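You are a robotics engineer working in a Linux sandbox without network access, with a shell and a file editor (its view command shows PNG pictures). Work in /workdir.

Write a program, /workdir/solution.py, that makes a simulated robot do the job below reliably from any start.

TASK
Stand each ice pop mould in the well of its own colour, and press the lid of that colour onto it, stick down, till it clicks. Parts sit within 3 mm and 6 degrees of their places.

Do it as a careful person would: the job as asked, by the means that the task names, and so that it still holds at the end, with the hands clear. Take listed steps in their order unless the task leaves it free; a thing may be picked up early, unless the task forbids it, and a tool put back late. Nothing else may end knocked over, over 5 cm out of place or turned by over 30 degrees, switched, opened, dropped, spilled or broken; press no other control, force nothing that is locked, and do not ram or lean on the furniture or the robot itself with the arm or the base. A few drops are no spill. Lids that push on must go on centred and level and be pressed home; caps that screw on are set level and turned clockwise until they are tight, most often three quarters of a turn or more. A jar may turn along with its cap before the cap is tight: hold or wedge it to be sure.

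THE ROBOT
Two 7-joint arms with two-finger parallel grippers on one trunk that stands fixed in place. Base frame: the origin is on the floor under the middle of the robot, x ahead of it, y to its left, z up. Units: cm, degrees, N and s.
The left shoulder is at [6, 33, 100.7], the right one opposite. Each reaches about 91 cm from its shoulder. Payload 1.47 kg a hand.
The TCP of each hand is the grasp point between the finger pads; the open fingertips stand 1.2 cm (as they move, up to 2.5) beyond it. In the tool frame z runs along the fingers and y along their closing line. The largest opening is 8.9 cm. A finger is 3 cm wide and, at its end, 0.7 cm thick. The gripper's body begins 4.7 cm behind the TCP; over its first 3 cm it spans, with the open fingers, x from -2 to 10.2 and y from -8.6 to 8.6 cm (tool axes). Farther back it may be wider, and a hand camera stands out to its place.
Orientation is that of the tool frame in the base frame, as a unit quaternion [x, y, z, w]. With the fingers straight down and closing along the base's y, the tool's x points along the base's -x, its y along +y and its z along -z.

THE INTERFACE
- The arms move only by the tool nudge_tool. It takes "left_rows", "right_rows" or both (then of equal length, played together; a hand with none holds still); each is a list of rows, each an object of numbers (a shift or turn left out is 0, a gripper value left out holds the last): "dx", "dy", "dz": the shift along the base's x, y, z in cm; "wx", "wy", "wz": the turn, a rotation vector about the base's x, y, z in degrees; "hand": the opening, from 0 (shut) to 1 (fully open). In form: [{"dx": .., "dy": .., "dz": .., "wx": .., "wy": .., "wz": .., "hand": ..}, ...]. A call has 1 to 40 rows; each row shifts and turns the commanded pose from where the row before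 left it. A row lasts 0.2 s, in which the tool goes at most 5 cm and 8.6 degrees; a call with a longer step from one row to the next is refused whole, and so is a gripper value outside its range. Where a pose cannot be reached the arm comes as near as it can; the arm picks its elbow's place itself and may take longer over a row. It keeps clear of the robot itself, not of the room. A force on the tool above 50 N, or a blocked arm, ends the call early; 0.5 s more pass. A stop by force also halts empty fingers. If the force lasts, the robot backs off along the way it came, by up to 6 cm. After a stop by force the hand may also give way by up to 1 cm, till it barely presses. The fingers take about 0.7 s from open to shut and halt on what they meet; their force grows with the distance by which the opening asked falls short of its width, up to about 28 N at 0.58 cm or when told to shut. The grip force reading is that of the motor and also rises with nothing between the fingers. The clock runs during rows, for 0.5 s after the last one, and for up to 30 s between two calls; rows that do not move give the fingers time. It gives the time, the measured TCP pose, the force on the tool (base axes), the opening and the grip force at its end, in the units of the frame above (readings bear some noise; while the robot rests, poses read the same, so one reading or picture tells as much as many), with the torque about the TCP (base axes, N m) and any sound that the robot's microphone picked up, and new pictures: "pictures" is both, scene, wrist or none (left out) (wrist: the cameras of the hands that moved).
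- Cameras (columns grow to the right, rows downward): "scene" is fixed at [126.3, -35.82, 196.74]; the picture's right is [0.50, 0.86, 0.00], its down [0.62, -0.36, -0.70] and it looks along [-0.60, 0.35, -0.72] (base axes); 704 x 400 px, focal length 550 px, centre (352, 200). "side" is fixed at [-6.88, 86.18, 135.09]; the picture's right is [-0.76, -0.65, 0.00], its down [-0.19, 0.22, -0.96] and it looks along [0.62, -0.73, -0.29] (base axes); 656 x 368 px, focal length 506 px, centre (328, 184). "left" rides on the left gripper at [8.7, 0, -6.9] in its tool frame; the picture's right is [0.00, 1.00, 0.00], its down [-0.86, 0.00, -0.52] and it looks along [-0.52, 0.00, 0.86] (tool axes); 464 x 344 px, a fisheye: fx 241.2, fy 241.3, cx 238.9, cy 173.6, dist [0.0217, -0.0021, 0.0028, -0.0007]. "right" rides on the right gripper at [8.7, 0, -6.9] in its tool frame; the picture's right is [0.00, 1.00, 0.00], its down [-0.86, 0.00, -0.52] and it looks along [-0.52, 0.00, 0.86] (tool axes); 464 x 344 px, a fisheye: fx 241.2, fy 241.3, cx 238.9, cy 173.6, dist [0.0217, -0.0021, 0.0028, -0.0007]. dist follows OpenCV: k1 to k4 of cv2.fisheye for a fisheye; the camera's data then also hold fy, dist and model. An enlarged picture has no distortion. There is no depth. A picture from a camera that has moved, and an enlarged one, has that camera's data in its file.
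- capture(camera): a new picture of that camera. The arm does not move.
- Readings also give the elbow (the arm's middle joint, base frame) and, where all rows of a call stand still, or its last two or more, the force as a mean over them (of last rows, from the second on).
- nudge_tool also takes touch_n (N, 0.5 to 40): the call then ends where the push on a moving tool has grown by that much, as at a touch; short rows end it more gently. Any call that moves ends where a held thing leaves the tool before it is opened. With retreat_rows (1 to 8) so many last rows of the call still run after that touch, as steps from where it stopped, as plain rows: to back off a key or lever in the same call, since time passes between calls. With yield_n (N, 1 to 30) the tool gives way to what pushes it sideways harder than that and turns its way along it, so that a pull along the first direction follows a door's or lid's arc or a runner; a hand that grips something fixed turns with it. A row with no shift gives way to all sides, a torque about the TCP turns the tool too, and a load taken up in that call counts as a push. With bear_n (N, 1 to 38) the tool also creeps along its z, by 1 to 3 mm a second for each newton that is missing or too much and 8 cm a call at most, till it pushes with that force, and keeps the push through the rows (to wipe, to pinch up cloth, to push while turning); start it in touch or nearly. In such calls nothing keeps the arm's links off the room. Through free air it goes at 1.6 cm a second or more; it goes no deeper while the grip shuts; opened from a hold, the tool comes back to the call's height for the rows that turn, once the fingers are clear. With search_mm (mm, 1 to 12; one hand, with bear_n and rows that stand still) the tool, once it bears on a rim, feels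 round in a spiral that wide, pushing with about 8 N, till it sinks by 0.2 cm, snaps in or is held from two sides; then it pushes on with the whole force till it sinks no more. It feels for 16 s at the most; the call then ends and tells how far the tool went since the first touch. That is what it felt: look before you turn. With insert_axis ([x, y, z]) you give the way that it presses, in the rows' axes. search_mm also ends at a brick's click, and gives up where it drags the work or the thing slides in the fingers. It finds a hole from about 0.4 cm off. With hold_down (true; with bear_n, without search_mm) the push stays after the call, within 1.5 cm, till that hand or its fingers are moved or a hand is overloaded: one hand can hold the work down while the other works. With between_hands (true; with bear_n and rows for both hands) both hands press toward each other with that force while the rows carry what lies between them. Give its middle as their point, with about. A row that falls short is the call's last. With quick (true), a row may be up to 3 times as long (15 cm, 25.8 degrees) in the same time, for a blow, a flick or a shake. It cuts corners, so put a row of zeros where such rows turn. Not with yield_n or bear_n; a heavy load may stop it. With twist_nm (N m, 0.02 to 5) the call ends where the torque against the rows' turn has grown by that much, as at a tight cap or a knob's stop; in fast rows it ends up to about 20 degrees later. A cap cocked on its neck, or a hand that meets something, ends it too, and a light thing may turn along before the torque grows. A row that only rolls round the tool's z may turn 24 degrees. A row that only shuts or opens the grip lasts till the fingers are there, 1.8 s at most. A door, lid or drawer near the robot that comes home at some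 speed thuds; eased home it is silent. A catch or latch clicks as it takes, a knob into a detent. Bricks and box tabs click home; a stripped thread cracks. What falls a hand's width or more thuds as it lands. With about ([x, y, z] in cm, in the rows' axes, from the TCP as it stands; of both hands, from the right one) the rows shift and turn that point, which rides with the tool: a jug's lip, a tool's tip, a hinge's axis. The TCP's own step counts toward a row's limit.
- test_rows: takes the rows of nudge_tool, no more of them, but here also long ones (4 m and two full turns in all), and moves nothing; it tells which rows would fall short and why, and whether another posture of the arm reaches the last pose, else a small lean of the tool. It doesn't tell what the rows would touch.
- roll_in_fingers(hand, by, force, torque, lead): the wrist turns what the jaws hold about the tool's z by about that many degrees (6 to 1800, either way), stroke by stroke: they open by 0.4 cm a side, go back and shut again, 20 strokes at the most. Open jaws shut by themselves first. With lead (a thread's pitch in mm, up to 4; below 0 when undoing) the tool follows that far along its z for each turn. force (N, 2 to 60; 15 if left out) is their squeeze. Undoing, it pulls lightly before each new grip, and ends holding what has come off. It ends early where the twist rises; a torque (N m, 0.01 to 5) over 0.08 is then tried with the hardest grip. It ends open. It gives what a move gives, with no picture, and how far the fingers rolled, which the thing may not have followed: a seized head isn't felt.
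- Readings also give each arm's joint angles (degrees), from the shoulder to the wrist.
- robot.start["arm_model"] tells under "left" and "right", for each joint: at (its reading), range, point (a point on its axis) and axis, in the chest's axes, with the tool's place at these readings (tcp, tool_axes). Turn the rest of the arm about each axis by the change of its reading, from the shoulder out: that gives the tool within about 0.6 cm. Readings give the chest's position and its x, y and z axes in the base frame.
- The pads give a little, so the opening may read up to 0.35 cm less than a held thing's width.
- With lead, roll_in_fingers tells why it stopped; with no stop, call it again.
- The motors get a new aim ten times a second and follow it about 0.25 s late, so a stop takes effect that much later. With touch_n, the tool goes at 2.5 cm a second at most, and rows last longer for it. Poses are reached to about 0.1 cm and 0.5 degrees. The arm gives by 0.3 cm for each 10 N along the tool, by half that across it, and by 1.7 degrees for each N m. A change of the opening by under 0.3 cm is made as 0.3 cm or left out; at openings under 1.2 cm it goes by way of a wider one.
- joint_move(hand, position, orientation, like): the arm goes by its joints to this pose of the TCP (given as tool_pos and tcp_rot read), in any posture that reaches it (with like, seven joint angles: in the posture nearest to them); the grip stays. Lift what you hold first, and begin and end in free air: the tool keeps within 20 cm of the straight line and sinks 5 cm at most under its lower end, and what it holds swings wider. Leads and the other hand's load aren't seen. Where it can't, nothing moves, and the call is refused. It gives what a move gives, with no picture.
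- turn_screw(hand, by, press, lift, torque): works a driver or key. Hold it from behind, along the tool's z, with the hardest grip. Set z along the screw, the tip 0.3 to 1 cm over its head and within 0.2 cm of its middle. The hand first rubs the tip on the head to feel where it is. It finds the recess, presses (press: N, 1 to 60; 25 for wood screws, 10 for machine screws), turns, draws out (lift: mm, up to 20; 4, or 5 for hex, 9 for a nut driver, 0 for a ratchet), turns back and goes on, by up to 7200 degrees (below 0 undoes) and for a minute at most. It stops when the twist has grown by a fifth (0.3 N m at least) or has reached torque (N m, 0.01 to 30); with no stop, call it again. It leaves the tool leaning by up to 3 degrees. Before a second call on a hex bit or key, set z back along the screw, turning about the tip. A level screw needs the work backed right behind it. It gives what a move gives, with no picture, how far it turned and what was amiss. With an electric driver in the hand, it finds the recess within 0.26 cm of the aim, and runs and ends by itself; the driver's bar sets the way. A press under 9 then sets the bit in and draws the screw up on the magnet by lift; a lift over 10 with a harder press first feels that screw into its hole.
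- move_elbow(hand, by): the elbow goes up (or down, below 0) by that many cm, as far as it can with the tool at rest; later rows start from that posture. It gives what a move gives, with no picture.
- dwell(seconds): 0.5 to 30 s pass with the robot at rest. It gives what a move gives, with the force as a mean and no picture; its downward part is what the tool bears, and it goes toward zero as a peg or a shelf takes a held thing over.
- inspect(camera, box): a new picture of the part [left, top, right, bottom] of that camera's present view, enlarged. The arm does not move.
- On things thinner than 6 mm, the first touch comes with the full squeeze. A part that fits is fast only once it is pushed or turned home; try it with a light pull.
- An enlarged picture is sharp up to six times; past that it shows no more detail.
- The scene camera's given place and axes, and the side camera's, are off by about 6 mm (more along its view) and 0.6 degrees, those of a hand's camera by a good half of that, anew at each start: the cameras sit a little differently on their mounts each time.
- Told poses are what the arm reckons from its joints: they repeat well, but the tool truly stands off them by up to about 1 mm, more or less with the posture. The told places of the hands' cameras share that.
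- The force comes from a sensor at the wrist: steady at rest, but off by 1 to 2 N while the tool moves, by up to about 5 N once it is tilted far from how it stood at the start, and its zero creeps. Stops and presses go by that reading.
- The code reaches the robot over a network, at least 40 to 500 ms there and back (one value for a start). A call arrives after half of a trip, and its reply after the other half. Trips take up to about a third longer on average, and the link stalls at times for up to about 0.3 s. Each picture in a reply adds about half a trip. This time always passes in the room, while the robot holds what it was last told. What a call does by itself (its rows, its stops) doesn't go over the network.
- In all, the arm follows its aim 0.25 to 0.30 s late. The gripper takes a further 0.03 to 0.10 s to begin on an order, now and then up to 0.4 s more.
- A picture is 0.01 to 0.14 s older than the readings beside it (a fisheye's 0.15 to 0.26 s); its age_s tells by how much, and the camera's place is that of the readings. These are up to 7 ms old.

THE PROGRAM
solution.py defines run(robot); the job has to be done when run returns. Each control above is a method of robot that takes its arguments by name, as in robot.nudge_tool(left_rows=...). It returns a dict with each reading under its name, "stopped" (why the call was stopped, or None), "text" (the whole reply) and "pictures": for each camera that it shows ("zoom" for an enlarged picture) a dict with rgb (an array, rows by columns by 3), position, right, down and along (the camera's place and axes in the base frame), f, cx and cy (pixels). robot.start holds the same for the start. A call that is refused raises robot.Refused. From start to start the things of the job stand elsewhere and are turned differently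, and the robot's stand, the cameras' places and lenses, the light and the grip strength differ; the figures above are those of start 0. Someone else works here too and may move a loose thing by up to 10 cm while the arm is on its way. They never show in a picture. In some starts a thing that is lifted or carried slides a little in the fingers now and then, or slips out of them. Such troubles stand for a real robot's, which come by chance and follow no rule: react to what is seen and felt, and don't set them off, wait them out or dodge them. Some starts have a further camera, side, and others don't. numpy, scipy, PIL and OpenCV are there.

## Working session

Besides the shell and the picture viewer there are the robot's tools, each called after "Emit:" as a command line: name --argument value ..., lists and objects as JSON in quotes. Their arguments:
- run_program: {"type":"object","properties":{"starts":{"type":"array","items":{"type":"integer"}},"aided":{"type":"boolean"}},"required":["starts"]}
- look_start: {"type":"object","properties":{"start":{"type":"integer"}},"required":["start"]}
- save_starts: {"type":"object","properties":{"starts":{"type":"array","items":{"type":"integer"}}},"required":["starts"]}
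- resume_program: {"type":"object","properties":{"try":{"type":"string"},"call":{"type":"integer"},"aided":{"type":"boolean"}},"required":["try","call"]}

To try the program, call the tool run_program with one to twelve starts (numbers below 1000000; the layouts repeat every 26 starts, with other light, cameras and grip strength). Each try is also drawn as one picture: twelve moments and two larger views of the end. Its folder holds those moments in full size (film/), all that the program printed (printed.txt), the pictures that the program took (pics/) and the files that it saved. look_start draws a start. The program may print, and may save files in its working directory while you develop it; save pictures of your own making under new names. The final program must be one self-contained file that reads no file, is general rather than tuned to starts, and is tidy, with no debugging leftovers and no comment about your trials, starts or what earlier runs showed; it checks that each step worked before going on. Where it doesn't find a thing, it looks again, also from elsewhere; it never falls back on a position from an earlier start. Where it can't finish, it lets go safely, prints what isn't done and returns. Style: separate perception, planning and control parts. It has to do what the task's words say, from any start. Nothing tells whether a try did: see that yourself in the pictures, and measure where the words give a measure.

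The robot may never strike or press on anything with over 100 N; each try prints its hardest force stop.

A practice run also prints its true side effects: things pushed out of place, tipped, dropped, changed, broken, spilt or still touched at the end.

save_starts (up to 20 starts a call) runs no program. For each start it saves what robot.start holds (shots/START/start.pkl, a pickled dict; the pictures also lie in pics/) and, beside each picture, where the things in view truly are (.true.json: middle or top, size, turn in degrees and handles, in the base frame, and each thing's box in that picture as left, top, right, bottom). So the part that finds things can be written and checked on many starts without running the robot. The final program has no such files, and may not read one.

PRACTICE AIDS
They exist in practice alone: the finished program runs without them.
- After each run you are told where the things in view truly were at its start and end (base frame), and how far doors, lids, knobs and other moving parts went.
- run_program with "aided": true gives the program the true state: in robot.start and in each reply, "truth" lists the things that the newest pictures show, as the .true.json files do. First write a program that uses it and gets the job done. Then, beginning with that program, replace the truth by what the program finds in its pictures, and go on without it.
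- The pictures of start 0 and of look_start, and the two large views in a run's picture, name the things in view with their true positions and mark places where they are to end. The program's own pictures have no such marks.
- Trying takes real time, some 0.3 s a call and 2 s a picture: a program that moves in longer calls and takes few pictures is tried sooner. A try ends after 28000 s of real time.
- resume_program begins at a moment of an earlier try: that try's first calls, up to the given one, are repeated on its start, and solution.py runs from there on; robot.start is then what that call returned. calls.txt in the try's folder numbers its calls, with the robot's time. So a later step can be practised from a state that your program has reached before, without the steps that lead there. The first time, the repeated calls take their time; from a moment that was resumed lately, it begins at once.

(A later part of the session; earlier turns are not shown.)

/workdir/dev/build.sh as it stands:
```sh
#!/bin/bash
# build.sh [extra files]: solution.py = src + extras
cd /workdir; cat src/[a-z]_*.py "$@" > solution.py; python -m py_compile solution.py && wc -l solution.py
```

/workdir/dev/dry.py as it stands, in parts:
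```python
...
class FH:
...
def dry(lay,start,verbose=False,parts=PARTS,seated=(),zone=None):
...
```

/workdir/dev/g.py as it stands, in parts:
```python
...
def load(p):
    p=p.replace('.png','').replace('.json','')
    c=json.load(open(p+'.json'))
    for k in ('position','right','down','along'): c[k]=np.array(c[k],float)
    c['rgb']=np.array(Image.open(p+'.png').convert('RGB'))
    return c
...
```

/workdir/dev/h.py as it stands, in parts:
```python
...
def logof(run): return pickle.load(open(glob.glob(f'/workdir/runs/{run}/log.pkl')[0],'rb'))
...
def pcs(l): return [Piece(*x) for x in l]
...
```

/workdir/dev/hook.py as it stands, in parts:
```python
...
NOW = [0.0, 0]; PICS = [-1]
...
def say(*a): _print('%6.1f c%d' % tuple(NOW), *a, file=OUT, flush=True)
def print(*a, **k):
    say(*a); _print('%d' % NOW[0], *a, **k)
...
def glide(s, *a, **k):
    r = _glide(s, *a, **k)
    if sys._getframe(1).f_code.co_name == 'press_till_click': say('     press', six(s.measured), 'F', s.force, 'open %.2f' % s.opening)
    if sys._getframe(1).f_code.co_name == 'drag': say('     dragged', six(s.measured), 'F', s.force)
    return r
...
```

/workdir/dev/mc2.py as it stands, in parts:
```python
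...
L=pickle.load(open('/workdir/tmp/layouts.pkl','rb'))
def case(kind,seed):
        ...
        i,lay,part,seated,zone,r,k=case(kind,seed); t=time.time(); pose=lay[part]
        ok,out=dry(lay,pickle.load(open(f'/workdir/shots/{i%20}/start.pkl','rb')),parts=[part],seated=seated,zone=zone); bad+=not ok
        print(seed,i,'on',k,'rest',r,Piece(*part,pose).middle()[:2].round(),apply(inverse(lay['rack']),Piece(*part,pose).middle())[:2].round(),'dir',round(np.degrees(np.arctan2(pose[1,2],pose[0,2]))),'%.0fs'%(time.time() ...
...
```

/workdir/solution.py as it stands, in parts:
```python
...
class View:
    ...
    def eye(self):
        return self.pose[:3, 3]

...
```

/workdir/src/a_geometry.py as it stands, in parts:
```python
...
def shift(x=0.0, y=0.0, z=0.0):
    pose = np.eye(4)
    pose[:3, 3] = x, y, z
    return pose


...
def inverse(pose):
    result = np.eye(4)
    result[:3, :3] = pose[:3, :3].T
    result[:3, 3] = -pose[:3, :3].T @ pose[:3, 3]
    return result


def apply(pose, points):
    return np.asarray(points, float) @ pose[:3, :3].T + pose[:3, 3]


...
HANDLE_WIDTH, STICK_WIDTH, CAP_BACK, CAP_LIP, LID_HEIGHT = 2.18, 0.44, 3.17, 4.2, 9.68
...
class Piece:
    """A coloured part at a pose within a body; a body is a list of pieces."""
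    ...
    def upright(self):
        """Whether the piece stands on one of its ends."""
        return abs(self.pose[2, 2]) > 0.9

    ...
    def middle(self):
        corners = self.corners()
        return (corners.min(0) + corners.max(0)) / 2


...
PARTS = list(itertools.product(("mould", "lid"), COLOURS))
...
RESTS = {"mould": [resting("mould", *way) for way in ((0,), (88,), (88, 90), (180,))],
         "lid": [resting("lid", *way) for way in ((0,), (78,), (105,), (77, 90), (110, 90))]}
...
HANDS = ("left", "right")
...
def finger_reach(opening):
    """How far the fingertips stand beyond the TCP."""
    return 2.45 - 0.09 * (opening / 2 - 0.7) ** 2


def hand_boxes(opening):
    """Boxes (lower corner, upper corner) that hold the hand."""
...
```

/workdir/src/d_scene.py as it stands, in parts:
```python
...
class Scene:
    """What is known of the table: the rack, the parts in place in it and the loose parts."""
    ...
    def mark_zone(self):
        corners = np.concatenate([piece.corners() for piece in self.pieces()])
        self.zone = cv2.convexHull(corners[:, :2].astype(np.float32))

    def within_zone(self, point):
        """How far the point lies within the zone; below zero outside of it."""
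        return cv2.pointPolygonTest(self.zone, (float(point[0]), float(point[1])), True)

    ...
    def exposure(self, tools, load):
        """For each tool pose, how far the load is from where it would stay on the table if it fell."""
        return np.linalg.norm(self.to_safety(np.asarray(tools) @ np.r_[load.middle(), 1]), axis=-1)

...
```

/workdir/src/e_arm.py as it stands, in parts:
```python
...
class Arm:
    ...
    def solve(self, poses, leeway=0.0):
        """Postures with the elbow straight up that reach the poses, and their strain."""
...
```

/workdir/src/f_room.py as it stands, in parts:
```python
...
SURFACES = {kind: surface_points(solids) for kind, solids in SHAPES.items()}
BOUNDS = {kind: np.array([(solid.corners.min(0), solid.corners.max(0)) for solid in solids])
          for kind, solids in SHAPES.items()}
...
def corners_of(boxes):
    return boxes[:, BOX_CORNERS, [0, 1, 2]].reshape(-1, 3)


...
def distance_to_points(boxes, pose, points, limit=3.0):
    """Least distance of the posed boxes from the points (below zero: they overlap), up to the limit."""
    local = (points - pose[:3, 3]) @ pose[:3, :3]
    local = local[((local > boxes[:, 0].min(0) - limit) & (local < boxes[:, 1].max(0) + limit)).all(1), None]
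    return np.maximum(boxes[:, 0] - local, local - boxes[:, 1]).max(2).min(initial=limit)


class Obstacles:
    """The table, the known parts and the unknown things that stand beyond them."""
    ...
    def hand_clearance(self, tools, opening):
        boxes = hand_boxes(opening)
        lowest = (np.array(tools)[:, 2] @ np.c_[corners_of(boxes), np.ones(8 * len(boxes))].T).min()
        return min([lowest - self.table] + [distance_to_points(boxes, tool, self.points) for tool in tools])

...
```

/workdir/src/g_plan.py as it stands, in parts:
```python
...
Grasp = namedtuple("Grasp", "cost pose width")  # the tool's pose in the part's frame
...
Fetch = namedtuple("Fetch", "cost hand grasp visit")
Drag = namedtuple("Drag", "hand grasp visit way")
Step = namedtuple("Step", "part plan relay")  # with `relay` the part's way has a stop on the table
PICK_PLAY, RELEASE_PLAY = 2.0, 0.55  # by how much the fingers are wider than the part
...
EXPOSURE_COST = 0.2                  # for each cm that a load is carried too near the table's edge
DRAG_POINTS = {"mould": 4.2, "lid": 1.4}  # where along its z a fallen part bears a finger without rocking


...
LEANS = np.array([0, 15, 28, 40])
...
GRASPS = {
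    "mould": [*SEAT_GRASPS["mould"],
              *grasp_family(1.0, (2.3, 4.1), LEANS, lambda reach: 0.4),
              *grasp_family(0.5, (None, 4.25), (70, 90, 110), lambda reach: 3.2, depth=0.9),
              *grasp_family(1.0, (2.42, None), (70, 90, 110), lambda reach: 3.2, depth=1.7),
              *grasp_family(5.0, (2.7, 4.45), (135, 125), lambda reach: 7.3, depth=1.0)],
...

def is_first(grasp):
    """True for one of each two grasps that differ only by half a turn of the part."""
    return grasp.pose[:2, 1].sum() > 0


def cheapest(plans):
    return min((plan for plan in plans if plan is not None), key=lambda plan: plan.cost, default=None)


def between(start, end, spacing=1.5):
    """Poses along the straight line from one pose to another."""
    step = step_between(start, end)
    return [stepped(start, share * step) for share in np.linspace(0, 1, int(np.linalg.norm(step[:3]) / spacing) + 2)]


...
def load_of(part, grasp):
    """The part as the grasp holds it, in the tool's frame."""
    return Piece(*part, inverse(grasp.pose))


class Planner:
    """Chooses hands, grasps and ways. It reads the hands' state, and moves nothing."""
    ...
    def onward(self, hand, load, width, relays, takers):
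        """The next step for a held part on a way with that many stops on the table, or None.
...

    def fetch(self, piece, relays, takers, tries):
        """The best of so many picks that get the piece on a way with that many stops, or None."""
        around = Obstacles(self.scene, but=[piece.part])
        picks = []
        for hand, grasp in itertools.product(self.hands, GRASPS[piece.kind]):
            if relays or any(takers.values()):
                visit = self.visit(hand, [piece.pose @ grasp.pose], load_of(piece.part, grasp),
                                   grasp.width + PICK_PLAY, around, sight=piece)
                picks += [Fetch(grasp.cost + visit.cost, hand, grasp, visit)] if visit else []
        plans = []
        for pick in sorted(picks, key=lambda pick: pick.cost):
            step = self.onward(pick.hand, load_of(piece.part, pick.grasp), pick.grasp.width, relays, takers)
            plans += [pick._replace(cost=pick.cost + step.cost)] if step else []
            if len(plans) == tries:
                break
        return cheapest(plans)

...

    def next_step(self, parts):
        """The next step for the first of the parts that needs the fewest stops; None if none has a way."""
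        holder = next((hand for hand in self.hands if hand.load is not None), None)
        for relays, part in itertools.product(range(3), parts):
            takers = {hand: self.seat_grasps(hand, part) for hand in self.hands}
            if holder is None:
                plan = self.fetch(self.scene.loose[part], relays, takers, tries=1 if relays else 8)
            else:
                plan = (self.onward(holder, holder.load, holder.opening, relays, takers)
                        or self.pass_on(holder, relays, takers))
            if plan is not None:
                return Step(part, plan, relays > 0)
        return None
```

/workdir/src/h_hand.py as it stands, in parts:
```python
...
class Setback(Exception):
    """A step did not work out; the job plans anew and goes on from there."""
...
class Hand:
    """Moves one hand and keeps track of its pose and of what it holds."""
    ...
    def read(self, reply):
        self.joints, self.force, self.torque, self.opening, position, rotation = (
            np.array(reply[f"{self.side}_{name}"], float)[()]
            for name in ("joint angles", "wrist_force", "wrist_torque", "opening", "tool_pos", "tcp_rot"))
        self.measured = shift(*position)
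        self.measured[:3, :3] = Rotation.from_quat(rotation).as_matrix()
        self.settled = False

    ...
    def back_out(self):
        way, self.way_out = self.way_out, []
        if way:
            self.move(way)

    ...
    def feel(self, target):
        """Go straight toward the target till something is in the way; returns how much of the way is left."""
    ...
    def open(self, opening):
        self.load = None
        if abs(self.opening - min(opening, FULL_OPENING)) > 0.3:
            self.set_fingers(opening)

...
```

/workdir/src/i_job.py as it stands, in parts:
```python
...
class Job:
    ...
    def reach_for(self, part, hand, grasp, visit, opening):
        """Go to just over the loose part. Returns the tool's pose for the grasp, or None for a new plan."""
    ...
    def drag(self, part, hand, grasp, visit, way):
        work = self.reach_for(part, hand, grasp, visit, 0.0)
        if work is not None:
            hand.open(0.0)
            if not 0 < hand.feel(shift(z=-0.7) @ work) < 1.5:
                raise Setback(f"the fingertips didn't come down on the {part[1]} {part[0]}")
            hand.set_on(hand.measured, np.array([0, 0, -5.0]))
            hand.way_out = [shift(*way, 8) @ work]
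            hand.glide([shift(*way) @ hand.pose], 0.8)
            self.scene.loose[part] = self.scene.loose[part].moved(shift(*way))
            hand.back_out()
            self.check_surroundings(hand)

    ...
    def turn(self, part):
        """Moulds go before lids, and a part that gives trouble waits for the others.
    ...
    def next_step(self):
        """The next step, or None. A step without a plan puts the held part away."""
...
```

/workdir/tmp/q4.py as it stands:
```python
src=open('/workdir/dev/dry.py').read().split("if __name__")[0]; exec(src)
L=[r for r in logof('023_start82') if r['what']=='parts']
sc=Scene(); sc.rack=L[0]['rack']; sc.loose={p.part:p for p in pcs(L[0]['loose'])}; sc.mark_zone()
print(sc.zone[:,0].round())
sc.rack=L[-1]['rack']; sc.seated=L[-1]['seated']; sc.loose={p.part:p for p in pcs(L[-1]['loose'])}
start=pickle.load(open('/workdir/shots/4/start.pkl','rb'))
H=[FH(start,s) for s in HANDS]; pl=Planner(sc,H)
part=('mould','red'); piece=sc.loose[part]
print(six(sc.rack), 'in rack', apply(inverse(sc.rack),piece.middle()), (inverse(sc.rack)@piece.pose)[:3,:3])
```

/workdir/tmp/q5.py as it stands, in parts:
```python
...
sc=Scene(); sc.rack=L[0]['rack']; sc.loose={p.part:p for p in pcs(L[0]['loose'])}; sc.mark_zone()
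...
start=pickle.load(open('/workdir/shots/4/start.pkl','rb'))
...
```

```bash
cd /workdir && python - <<'E'
def sub(f,a,b):
    s=open(f).read(); assert s.count(a)==1,(f,a,s.count(a)); open(f,'w').write(s.replace(a,b))
f='src/g_plan.py'
s=open(f).read()
a=s.index('    def fetch(self, piece, relays, takers, tries):'); b=s.index('    def next_step(self, parts):')
s=s[:a]+'''    def picks(self, piece, grasps, play=PICK_PLAY):
        """The ways in which a hand can come to the piece with one of the grasps."""
        around = Obstacles(self.scene, but=[piece.part])
        for hand, grasp in itertools.product(self.hands, grasps):
            visit = self.visit(hand, [piece.pose @ grasp.pose], load_of(piece.part, grasp),
                               grasp.width + play, around, sight=piece)
            if visit is not None:
                yield Fetch(grasp.cost + visit.cost, hand, grasp, visit)

    def fetch(self, piece, relays, takers, tries):
        """The best of so many picks that get the piece on a way with that many stops, or None."""
        if not relays and not any(takers.values()):
            return None
        plans = []
        for pick in sorted(self.picks(piece, GRASPS[piece.kind]), key=lambda pick: pick.cost):
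            step = self.onward(pick.hand, load_of(piece.part, pick.grasp), pick.grasp.width, relays, takers)
            plans += [pick._replace(cost=pick.cost + step.cost)] if step else []
            if len(plans) == tries:
                break
        return cheapest(plans)

    def drag_ways(self, piece, around):
        """Shifts that take a fallen piece over free table, the best first: short, and to a roomy, safe spot."""
        bounds, options = BOUNDS[piece.kind], []
        least = min(distance_to_points(bounds, piece.pose, around.points), 0) - 0.3
        outside = min(self.scene.within_zone(piece.middle()), 2)
        for angle, length in itertools.product(np.radians(range(0, 360, 20)), (4, 7, 11, 16, 22)):
            way = length * np.array([np.cos(angle), np.sin(angle)])
            moved = piece.moved(shift(*way))
            inside = min(self.scene.within_zone(moved.middle()), 2)
            if inside >= outside and all(distance_to_points(bounds, pose, around.points) > least
                                         for pose in between(piece.pose, moved.pose, 1.0)):
                room = distance_to_points(bounds, moved.pose, around.points, limit=6.0)
                options.append((0.15 * length - room - 0.3 * inside + 0.3 * self.scene.exposure(np.eye(4), moved), way))
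        return [way for _, way in sorted(options, key=lambda option: option[0])]

    def make_room(self, part):
        """A step that draws a fallen part, with shut fingertips on its back, to where it can be picked up; or None."""
        piece = self.scene.loose[part]
        if piece.upright():
            return None
        around = Obstacles(self.scene, but=[part])
        touches = sorted(self.picks(piece, fingertip_holds(piece), play=0.0), key=lambda touch: touch.cost)[:16]
        for way in self.drag_ways(piece, around)[:20]:
            for _, hand, grasp, visit in touches:
                end = shift(*way) @ visit.work
                if (around.hand_clearance(between(visit.work, end), 0.0) > 0.15
                        and np.isfinite(hand.arm.solve([end, shift(z=DRAG_LIFT) @ end])[1]).all()):
                    if any(self.picks(piece.moved(shift(*way)), GRASPS[piece.kind])):
                        return Step(part, Drag(hand, grasp, visit, way), True)
                    break
        return None

'''+s[b:]
open(f,'w').write(s)
sub(f,'''DRAG_POINTS = {"mould": 4.2, "lid": 1.4}  # where along its z a fallen part bears a finger without rocking
''','''DRAG_LIFT = 8.0                      # by how much the hand rises after it has dragged a part
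DRAG_POINTS = {"mould": 4.2, "lid": 0.9}  # where along its z a fallen part bears the fingertips best
''')
sub(f,'''def is_first(grasp):''','''def fingertip_holds(piece):
    """Poses of the shut fingers on the back of a fallen piece, as grasps of no width."""
    surface = apply(piece.pose, SURFACES[piece.kind])
    x, y, _ = apply(piece.pose, [0, 0, DRAG_POINTS[piece.kind]])
    back = shift(x, y, surface[np.linalg.norm(surface[:, :2] - [x, y], axis=1) < 1.0, 2].max())
    leans = [(0, 0), (0, 15), (0, -15), (15, 0), (-15, 0), (30, 0), (-30, 0), (45, 0), (-45, 0)]
    for spin, (ahead, aside) in itertools.product(range(0, 360, 30), leans):
        edge = shift(-1.5 * np.sign(ahead), 0.7 * np.sign(aside), -finger_reach(0.0))
        tool = back @ turn(z=spin) @ turn(y=180 + ahead) @ turn(x=-aside) @ edge
        yield Grasp(abs(ahead + aside) / 40, inverse(piece.pose) @ tool, 0.0)


def is_first(grasp):''')
f='src/i_job.py'
sub(f,'''            if not 0 < hand.feel(shift(z=-0.7) @ work) < 1.5:
''','''            if not 0 < hand.feel(shift(z=-1.7) @ work) < 2.5:  # the part may first rock under the fingers
''')
sub(f,"hand.way_out = [shift(*way, 8) @ work]","hand.way_out = [shift(*way, DRAG_LIFT) @ work]")
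E
cat > tmp/q9.py <<'E'
exec(open('/workdir/dev/h.py').read())
for kind in RESTS:
  for r in RESTS[kind][1:3]:
    p=Piece(kind,'red',r); pts=apply(p.pose,SURFACES[kind]); out=[]
    for g in fingertip_holds(p):
        T=p.pose@g.pose; c=apply(T,corners_of(hand_boxes(0.)))
        out.append((c[:,2].min(),distance_to_points(hand_boxes(0.),T,pts)))
    out=np.array(out).reshape(12,9,2); print(kind,'lowest',out[0,:,0],'\n',out[:,:,1].T)
E
OMP_NUM_THREADS=1 python tmp/q9.py
```

```text
mould lowest [ 2.54  2.54  2.54  1.77  1.77  1.04  1.04  0.42 -0.71] 
 [[ 0.01 -0.   -0.03 -0.03 -0.03 -0.03  0.01 -0.   -0.03 -0.03 -0.03 -0.03]
 [ 0.14  0.05  0.03 -0.03  0.02  0.03  0.09  0.03  0.    0.02  0.01  0.04]
 [ 0.09  0.03  0.    0.02  0.01  0.04  0.14  0.05  0.03 -0.03  0.02  0.03]
 [-0.25 -0.3  -0.33 -0.23 -0.32 -0.29 -0.24 -0.31 -0.31 -0.23 -0.31 -0.33]
 [-0.24 -0.31 -0.31 -0.23 -0.31 -0.33 -0.25 -0.3  -0.33 -0.23 -0.32 -0.29]
 [-0.32 -0.39 -0.39 -0.38 -0.4  -0.37 -0.32 -0.44 -0.51 -0.53 -0.51 -0.49]
 [-0.32 -0.44 -0.51 -0.53 -0.51 -0.49 -0.32 -0.39 -0.39 -0.38 -0.4  -0.37]
 [-0.63 -0.6  -0.61 -0.53 -0.63 -0.61 -0.63 -0.62 -0.64 -0.53 -0.66 -0.62]
 [-0.63 -0.62 -0.64 -0.53 -0.66 -0.62 -0.63 -0.6  -0.61 -0.53 -0.63 -0.61]]
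mould lowest [4.34 4.34 4.34 3.57 3.57 2.84 2.84 2.22 1.1 ] 
 [[-0.   -0.   -0.03 -0.03 -0.03 -0.   -0.   -0.   -0.03 -0.03 -0.03 -0.  ]
 [ 0.15  0.07  0.06 -0.03  0.05  0.07  0.08  0.05  0.04  0.01  0.04  0.08]
 [ 0.08  0.05  0.04  0.01  0.04  0.08  0.15  0.07  0.06 -0.03  0.05  0.07]
 [-0.05 -0.07 -0.21 -0.27 -0.22 -0.05 -0.03 -0.13 -0.29 -0.25 -0.33 -0.16]
 [-0.03 -0.13 -0.29 -0.25 -0.33 -0.16 -0.05 -0.07 -0.21 -0.27 -0.22 -0.05]
 [-0.2  -0.28 -0.36 -0.37 -0.39 -0.29 -0.19 -0.28 -0.48 -0.46 -0.51 -0.33]
 [-0.19 -0.28 -0.48 -0.46 -0.51 -0.33 -0.2  -0.28 -0.36 -0.37 -0.39 -0.29]
 [-0.3  -0.35 -0.58 -0.6  -0.59 -0.36 -0.3  -0.45 -0.52 -0.66 -0.66 -0.47]
 [-0.3  -0.45 -0.52 -0.66 -0.66 -0.47 -0.3  -0.35 -0.58 -0.6  -0.59 -0.36]]
lid lowest [ 2.22  2.22  2.22  1.44  1.44  0.72  0.72  0.09 -1.03] 
 [[ 0.01 -0.05 -0.09 -0.09 -0.09 -0.06  0.01 -0.05 -0.09 -0.09 -0.09 -0.06]
 [ 0.17  0.04  0.01 -0.03 -0.05  0.04  0.06  0.04 -0.05 -0.01 -0.    0.04]
 [ 0.06  0.04 -0.05 -0.01 -0.    0.04  0.17  0.04  0.01 -0.03 -0.05  0.04]
 [-0.15 -0.22 -0.27 -0.21 -0.29 -0.27 -0.15 -0.47 -0.57 -0.53 -0.54 -0.42]
 [-0.15 -0.47 -0.57 -0.53 -0.54 -0.42 -0.15 -0.22 -0.27 -0.21 -0.29 -0.27]
 [-0.3  -0.35 -0.3  -0.25 -0.34 -0.34 -0.3  -0.52 -0.61 -0.63 -0.6  -0.5 ]
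 [-0.3  -0.52 -0.61 -0.63 -0.6  -0.5  -0.3  -0.35 -0.3  -0.25 -0.34 -0.34]
 [-0.55 -0.35 -0.62 -0.25 -0.58 -0.4  -0.52 -0.63 -0.64 -0.62 -0.63 -0.63]
 [-0.52 -0.63 -0.64 -0.62 -0.63 -0.63 -0.55 -0.35 -0.62 -0.25 -0.58 -0.4 ]]
lid lowest [3.83 3.83 3.83 3.05 3.05 2.33 2.33 1.7  0.58] 
 [[ 0.    0.    0.    0.    0.    0.    0.    0.    0.    0.    0.    0.  ]
 [ 0.15  0.01  0.09  0.01  0.05  0.02  0.2   0.03  0.02  0.05  0.06  0.02]
 [ 0.2   0.03  0.02  0.05  0.06  0.02  0.15  0.01  0.09  0.01  0.05  0.02]
 [-0.14 -0.18 -0.17 -0.15 -0.18 -0.2  -0.16  0.   -0.22 -0.23 -0.24 -0.05]
 [-0.16  0.   -0.22 -0.23 -0.24 -0.05 -0.14 -0.18 -0.17 -0.15 -0.18 -0.2 ]
 [-0.33 -0.3  -0.24 -0.25 -0.25 -0.35 -0.32 -0.1  -0.22 -0.28 -0.27 -0.05]
 [-0.32 -0.1  -0.22 -0.28 -0.27 -0.05 -0.33 -0.3  -0.24 -0.25 -0.25 -0.35]
 [-0.56 -0.43 -0.34 -0.25 -0.36 -0.45 -0.52 -0.34 -0.38 -0.3  -0.36 -0.35]
 [-0.52 -0.34 -0.38 -0.3  -0.36 -0.35 -0.56 -0.43 -0.34 -0.25 -0.36 -0.45]]
```

```bash
cd /workdir && sed -i 's/edge = shift(-1.5 \* np.sign(ahead), 0.7 \* np.sign(aside)/edge = shift(1.5 * np.sign(ahead), 0.7 * np.sign(aside)/' src/g_plan.py && export OMP_NUM_THREADS=1 && python tmp/q9.py | grep -A9 "^lid" | head -12; python tmp/q9.py | grep lowest
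sed -i 's/ok,out=dry(lay/ok,out=dry(lay/' dev/mc2.py
(timeout 520 python dev/mc2.py lid 0 24 > tmp/mc_l.txt 2>&1 &); timeout 520 python dev/mc2.py mould 5,8,9,11,13,14,20,25,29,30,31,32,33,34,35,36,37,38,39,40,41,42,43,44,45,46,47,48,49; cat tmp/mc_l.txt
```

```text
lid lowest [2.22 2.22 2.22 2.22 2.22 2.22 2.22 2.22 1.09] 
 [[ 0.01 -0.05 -0.09 -0.09 -0.09 -0.06  0.01 -0.05 -0.09 -0.09 -0.09 -0.06]
 [ 0.17  0.04  0.01 -0.03 -0.05  0.04  0.06  0.04 -0.05 -0.01 -0.    0.04]
 [ 0.06  0.04 -0.05 -0.01 -0.    0.04  0.17  0.04  0.01 -0.03 -0.05  0.04]
 [ 0.01 -0.23 -0.4  -0.23 -0.41 -0.23  0.01  0.08  0.11  0.19  0.1   0.1 ]
 [ 0.01  0.08  0.11  0.19  0.1   0.1   0.01 -0.23 -0.4  -0.23 -0.41 -0.23]
 [ 0.01  0.02 -0.13 -0.12 -0.12 -0.01  0.01  0.15  0.1   0.27  0.11  0.14]
 [ 0.01  0.15  0.1   0.27  0.11  0.14  0.01  0.02 -0.13 -0.12 -0.12 -0.01]
 [ 0.01  0.15  0.09  0.25  0.1   0.14  0.01  0.15  0.09  0.25  0.1   0.14]
 [ 0.01  0.15  0.09  0.25  0.1   0.14  0.01  0.15  0.09  0.25  0.1   0.14]]
lid lowest [3.83 3.83 3.83 3.83 3.83 3.83 3.83 3.83 2.7 ] 
 [[0.   0.   0.   0.   0.   0.   0.   0.   0.   0.   0.   0.  ]
mould lowest [2.54 2.54 2.54 2.54 2.54 2.54 2.54 2.54 1.42] 
mould lowest [4.34 4.34 4.34 4.34 4.34 4.34 4.34 4.34 3.22] 
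lid lowest [2.22 2.22 2.22 2.22 2.22 2.22 2.22 2.22 1.09] 
lid lowest [3.83 3.83 3.83 3.83 3.83 3.83 3.83 3.83 2.7 ] 
5 13 on 4 rest 1 [69. -7.] [-7. -1.] dir -163 32s mp: DRAG[-4. -6.] Re2>s 28(0.7)
8 14 on 1 rest 2 [ 43. -28.] [ -3. -16.] dir 82 28s my: !NONE
9 8 on 3 rest 1 [ 53. -16.] [-1. 16.] dir -174 17s mr: !NONE
11 2 on 3 rest 1 [78.  3.] [ -8. -11.] dir -44 7s my: !NONE
13 17 on 4 rest 1 [ 66. -10.] [-9.  2.] dir 157 27s mb: DRAG[5. 4.] Re18>e 28(0.6)
14 3 on 3 rest 2 [64.  6.] [9. 0.] dir 116 22s mb: DRAG[ 3. 16.] Ls18>~s~ 15(1.0)
20 17 on 0 rest 1 [65. -4.] [-8. -5.] dir -24 14s mp: DRAG[ 5. -4.] Re2>s~ 15(0.4)
25 10 on 1 rest 1 [62. 10.] [ 8. -9.] dir 10 18s mb: DRAG[-4.  0.] Le22>e~ 15(0.1)
29 18 on 2 rest 1 [60. 17.] [ 7. 13.] dir -25 12s mb: DRAG[-5. 10.] Le2>e~ 0(0.2)
30 2 on 0 rest 1 [75. 19.] [  7. -17.] dir 28 2s mp: Le22>e~ 40(0.5)
31 10 on 0 rest 1 [74. -1.] [ -7. -14.] dir 139 1s mg: Le33~ 55(0.1)
32 17 on 1 rest 1 [63. -7.] [-6. -1.] dir -95 17s mg: DRAG[7. 0.] Re33 55(1.1)
33 17 on 4 rest 1 [ 67. -10.] [-10.   2.] dir -24 11s mg: Re2>s>s~~ 15(0.9)
34 1 on 0 rest 1 [ 59. -18.] [-9. 10.] dir 22 16s mg: DRAG[-2.  3.] Le22>s~ 0(0.3)
35 2 on 1 rest 1 [77.  4.] [ -7. -11.] dir -142 12s mb: DRAG[-4. -6.] Re18>s>e~ 28(0.2)
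36 7 on 4 rest 1 [52. -0.] [-6. 11.] dir 75 6s my: Le33(EXPOSED 9) 55(0.9)
37 3 on 0 rest 1 [60. -9.] [  7. -15.] dir -97 30s mr: !NONE
38 4 on 3 rest 2 [58. 15.] [ 1. 15.] dir -57 16s mp: DRAG[10. -4.] Ls22>s~ 0(0.3)
39 19 on 1 rest 1 [ 82. -17.] [ -7. -15.] dir 1 2s mb: Re22>e~~~ 40(0.7)
40 11 on 0 rest 1 [75. -2.] [ 0. 16.] dir -28 2s mb: Le22>s~ 0(0.3)
41 13 on 4 rest 1 [54.  2.] [8. 5.] dir -169 7s mr: Le18(EXPOSED 5)>e 0(0.3)
42 1 on 0 rest 1 [ 44. -22.] [6. 9.] dir 110 19s my: DRAG[  2. -11.] Re2(EXPOSED 5)>e 15(0.3)
43 10 on 4 rest 1 [43. -8.] [ 2. 16.] dir 92 7s mp: Re22(EXPOSED 10)>s 28(0.7)
44 13 on 2 rest 2 [50. -8.] [ 3. 15.] dir 154 3s mp: Ls33(EXPOSED 10)~ 55(0.3)
45 18 on 3 rest 2 [60. 17.] [ 6. 13.] dir 171 3s mb: Ls2>e~ 0(0.2)
46 10 on 0 rest 1 [75.  3.] [ -4. -17.] dir -125 7s mr: DRAG[-1. -7.] Re18>e 15(0.2)
47 1 on 2 rest 1 [51. -1.] [-9. -8.] dir 78 5s mr: Re18>e~ 28(0.4)
48 2 on 0 rest 1 [78.  8.] [ -4. -14.] dir 100 7s my: DRAG[-4. 22.] Le18>~e 15(0.1)
49 0 on 2 rest 1 [52. 22.] [-2. 16.] dir -42 5s my: Le22(EXPOSED 7)>s~~ 28(0.9)
bad 4
0 17 on 0 rest 3 [ 64. -21.] [-7. 12.] dir -111 5s lg: Rs3>s~~~ 28(2.0)
1 9 on 4 rest 1 [64. 11.] [-7. 11.] dir 57 7s ly: Ls2>s~~~ 40(1.2)
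2 16 on 2 rest 2 [ 55. -19.] [ 7. -7.] dir 98 52s lg: DRAG[4. 1.] Rs0>s~ 15(0.9)
3 16 on 4 rest 2 [57. -3.] [10.  8.] dir -11 14s ly: Re15>s~ 15(0.6)
4 14 on 4 rest 1 [43. -3.] [-6.  9.] dir -75 63s ly: DRAG[ 8. 14.] Ls2~>s~ 0(0.6)
5 13 on 4 rest 1 [71. -3.] [-6. -6.] dir -162 13s lp: DRAG[ -8. -14.] Re8>s~~ 28(1.0)
6 8 on 1 rest 4 [63.  8.] [ 6. -8.] dir 104 6s lr: Ls40>e~ 15(0.8)
7 18 on 3 rest 1 [62. -9.] [  6. -13.] dir 43 6s lr: Rs2>s~ 15(0.6)
8 14 on 1 rest 3 [ 46. -27.] [  1. -15.] dir 2 26s ly: DRAG[ 7. -2.] Rs3~>s~ 15(0.3)
9 8 on 3 rest 3 [ 54. -15.] [-1. 16.] dir -174 7s lr: Ls49~~~>s~~~ 15(0.6)
10 15 on 2 rest 2 [41.  7.] [-6. 15.] dir -147 9s lb: Le35~>s~ 0(0.5)
11 2 on 3 rest 1 [58. -9.] [-9. 12.] dir -90 7s ly: Rs2>s~ 15(0.8)
12 12 on 0 rest 1 [ 78. -11.] [ 3. 15.] dir -173 10s lb: DRAG[ -8. -14.] Rs28>s~ 40(1.1)
13 17 on 4 rest 1 [ 58. -24.] [-0. 15.] dir -157 6s lb: Rs2>s~ 15(1.9)
14 3 on 3 rest 4 [67. 19.] [ 9. 14.] dir -13 17s lb: DRAG[-1.  7.] Ls30 40(3.4)
15 18 on 1 rest 2 [48. 20.] [-5. 17.] dir 78 10s lg: Le15>s~ 15(0.6)
16 10 on 0 rest 1 [69. 10.] [  5. -15.] dir 150 3s lp: Ls28>e~ 28(0.3)
17 14 on 3 rest 1 [ 52. -29.] [  7. -16.] dir -91 43s lg: DRAG[7. 0.] Rs28>s~ 15(0.9)
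18 17 on 1 rest 1 [63.  6.] [ -7. -14.] dir -10 6s lg: Ls2>s~ 0(2.0)
19 11 on 1 rest 1 [68.  1.] [-6. 13.] dir -15 3s lb: Le12>s~ 15(0.5)
20 17 on 0 rest 2 [ 64. -16.] [-7.  8.] dir -95 22s lp: DRAG[7. 2.] Re35>s~ 15(2.0)
21 6 on 3 rest 1 [61.  7.] [-8.  1.] dir 55 10s ly: Le8>s~ 0(1.6)
```

```bash
cd /workdir && python - <<'E'
def sub(f,a,b):
    s=open(f).read(); assert s.count(a)==1,(f,a,s.count(a)); open(f,'w').write(s.replace(a,b))
sub('src/g_plan.py','''    leans = [(0, 0), (0, 15), (0, -15), (15, 0), (-15, 0), (30, 0), (-30, 0), (45, 0), (-45, 0)]
''','''    leans = [(0, 15), (0, -15)] + [(ahead, 0) for ahead in np.union1d(LEANS, -LEANS)]
''')
E
cat > tmp/q10.py <<'E'
exec(open('/workdir/dev/mc2.py').read().split("if __name__=='__main__':\n    kind")[0])
kind=sys.argv[1]
for seed in map(int,sys.argv[2].split(',')):
    i,lay,part,seated,zone,r,k=case(kind,seed); start=pickle.load(open(f'/workdir/shots/{i%20}/start.pkl','rb'))
    for seated in ([p for p in PARTS if p[0]=='mould' and p!=part],[p for p in PARTS if p[1]!=part[1]]):
        print(seed,len(seated),dry(lay,start,parts=[part],seated=seated,zone=zone),flush=True)
E
cat tmp/q4.py | grep -v "^print" > tmp/q5.py; cat >> tmp/q5.py <<'E'
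lay={p.part:p.pose for p in pcs(L[0]['loose'])}; lay['rack']=sc.rack; lay[part]=piece.pose
for seated in (L[1]['seated'],[p for p in PARTS if p[0]=='mould' and p!=part],L[-1]['seated']): print(82,len(seated),dry(lay,start,parts=[part],seated=seated,zone=sc.zone),flush=True)
E
export OMP_NUM_THREADS=1; (python tmp/q10.py mould 8,9 ; python tmp/q5.py) & python tmp/q10.py mould 11,37; wait; cat tmp/mc_l.txt | tail -3
```

```text
11 4 (False, ['my: !NONE'])
11 8 (True, ['my: DRAG[ -8. -14.] Le22>e~ 15(0.6)'])
8 4 (False, ['my: !NONE'])
37 4 (False, ['mr: !NONE'])
8 8 (False, ['my: !NONE'])
37 8 (True, ['mr: DRAG[-5. -4.] Re2(EXPOSED 7)>e~ 0(0.4)'])
9 4 (False, ['mr: !NONE'])
9 8 (True, ['mr: Le18(EXPOSED 8)>e~ 15(0.4)'])
82 3 (True, ['mr: DRAG[7. 0.] Re18>e~ 15(0.2)'])
82 4 (True, ['mr: DRAG[7. 0.] Re18>e~ 15(0.2)'])
82 8 (True, ['mr: DRAG[ 4. -6.] Re18>e~ 15(0.3)'])
22 15 on 0 rest 2 [51. -6.] [-6. -2.] dir 117 68s lb: DRAG[-1. -4.] Rs0~>s~ 28(0.5)
23 0 on 3 rest 2 [60.  5.] [ 8. -1.] dir 59 19s lp: Ls0>e~ 15(0.4)
bad 0
```

```bash
cd /workdir && python - <<'E'
import pickle
P=[list(map(float,pickle.load(open(f'shots/{k}/start.pkl','rb'))['left_tool_pos'])) for k in range(20)]
print([ (k,P[k]) for k in (3,7)], [k for k in range(20) if any(max(abs(a-b) for a,b in zip(P[k],P[j]))<.3 for j in (3,7))])
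open('dev/knock.py','w').write('''

# ---- development test: tip lids over and drag them ----
TEST = %r
KNOCKED, DRAGS = [], Counter()
_next = Job.next_step
def knock(s, part):
    piece = s.scene.loose[part]
    pick = cheapest(s.planner.picks(piece, [g for g in GRASPS['lid'] if g.width == STICK_WIDTH and g.pose[2, 2] < -0.95]))
    if pick is None: return False
    hand = pick.hand
    work = s.reach_for(part, hand, pick.grasp, pick.visit, 7.0)
    if work is None: return False
    points = Obstacles(s.scene, but=[part]).points[:, :2]
    def room(d):
        ends = [piece.middle()[:2] + k * d[:2] for k in (5, 9)]
        return min(np.linalg.norm(points - e, axis=1).min() for e in ends) - 100 * (ends[1][0] < s.scene.zone[:, 0, 0].min() + 5)
    d = max((work[:3, 1], -work[:3, 1]), key=room)
    say('KNOCK', part, d, room(d))
    if room(d) < 3: hand.back_out(); return False
    low = shift(*-2.5 * d) @ shift(z=2.5) @ work @ shift(*np.zeros(3))
    low = shift(*5.0 * d) @ low
    hand.glide([shift(z=2.5) @ low, low], 1.0); hand.glide([shift(*4.5 * d) @ low], 0.3)
    hand.way_out = [shift(z=8) @ hand.pose]; hand.back_out()
    s.scene.loose[part] = piece.moved(shift(*5 * d))
    return True
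def next_step(s):
    if NOW[0] > 1150: raise RuntimeError('test over')
    if not KNOCKED:
        KNOCKED.append(0); n = 0
        for part in [p for p in s.scene.loose if p[0] == 'lid']:
            if n < 3: n += knock(s, part)
        raise Setback('TEST knocked')
    if s.holder is None:
        for part, piece in s.scene.loose.items():
            if part[0] == 'lid' and not piece.upright() and DRAGS[part] < 3:
                DRAGS[part] += 1
                step = s.planner.make_room(part)
                if step: return step
                DRAGS[part] = 3
        if len(KNOCKED) == 1:
            KNOCKED.append(0); raise Setback('TEST dragged')
    return _next(s)
_drag = Job.drag
def drag(s, part, *a):
    old = Hand.set_on
    def mark(h, *b): DRAGS[part] = 3; return old(h, *b)
    Hand.set_on = mark
    try: _drag(s, part, *a)
    finally: Hand.set_on = old
_run2 = run
def run(robot):
    if any(np.allclose(robot.start['left_tool_pos'], p, atol=0.3) for p in TEST):
        Job.next_step, Job.drag = next_step, drag
    _run2(robot)
'''%[P[3],P[7]])
E
grep -n "def on_set" -A2 dev/hook.py | cut -c1-150
```

```text
[(3, [34.89, 17.75, 124.72]), (7, [42.36, 49.74, 116.86])] [3, 7]
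98:def on_set(s, r, t, p):
99-    if 'lid' not in sys._getframe(2).f_locals: return say('   set_on F', s.force)
100-    f = sys._getframe(2).f_locals; lid = f['lid']; lip = apply(s.measured @ s.load.pose, [0, 0, CAP_LIP])
```

```bash
cd /workdir && sed -i 's/low = shift(\*-2.5 \* d) @ shift(z=2.5) @ work @ shift(\*np.zeros(3))/low = shift(*-2.5 * d) @ shift(z=1.8) @ work/; s/    s.scene.loose\[part\] = piece.moved(shift(\*5 \* d))/    s.scene.forget(part)/' dev/knock.py && mkdir -p bak/src10 && cp src/*.py bak/src10/ && export OMP_NUM_THREADS=1 && (python dev/dry.py tmp/layouts.pkl 5 & python - <<'E'
exec(open('/workdir/dev/h.py').read())
# smoke test of Job.next_step / turn with the new grouping
exec(open('/workdir/dev/dry.py').read().split("if __name__")[0])
L=[r for r in logof('023_start82') if r['what']=='parts']
start=pickle.load(open('/workdir/shots/4/start.pkl','rb'))
j=Job.__new__(Job); sc=j.scene=Scene(); sc.rack=L[0]['rack']; sc.loose={p.part:p for p in pcs(L[0]['loose'])}; sc.mark_zone()
j.hands=[FH(start,s) for s in HANDS]; j.planner=Planner(sc,j.hands); j.efforts=Counter(); j.effort_at_pick=0
s=j.next_step(); print(s.part,type(s.plan).__name__)
sc.seated=L[1]['seated']; sc.loose={p.part:p for p in pcs(L[1]['loose'])}; j.efforts['mould','red']=5
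s=j.next_step(); print(s.part,type(s.plan).__name__,s.plan.way)
E
wait); dev/build.sh dev/hook.py dev/knock.py
```

```text
('mould', 'blue') Fetch
('mould', 'red') Drag [7. 0.]
5 True over front: <0 0.00 <4 0.00 mean 10.6  54s [ 58. -17.] -92 mp: Rs0 0(0.2) | mb: Re15 15(0.2) | mg: Re15(low 6) 15(0.1) | mr: Rs28(low 13) 28(0.6) | my: Rs15(low 14) 15(0.7) | lr: Rs0 RELAY0(0.2) Ls0~>s 15(0.8) | lg: Rs0~>s 40(0.7) | ly: Rs0~>e~ 40(1.5) | lb: Rs0~>s~ 28(1.5) | lp: Rs0~>s~ 28(1.7)
2240 solution.py
```

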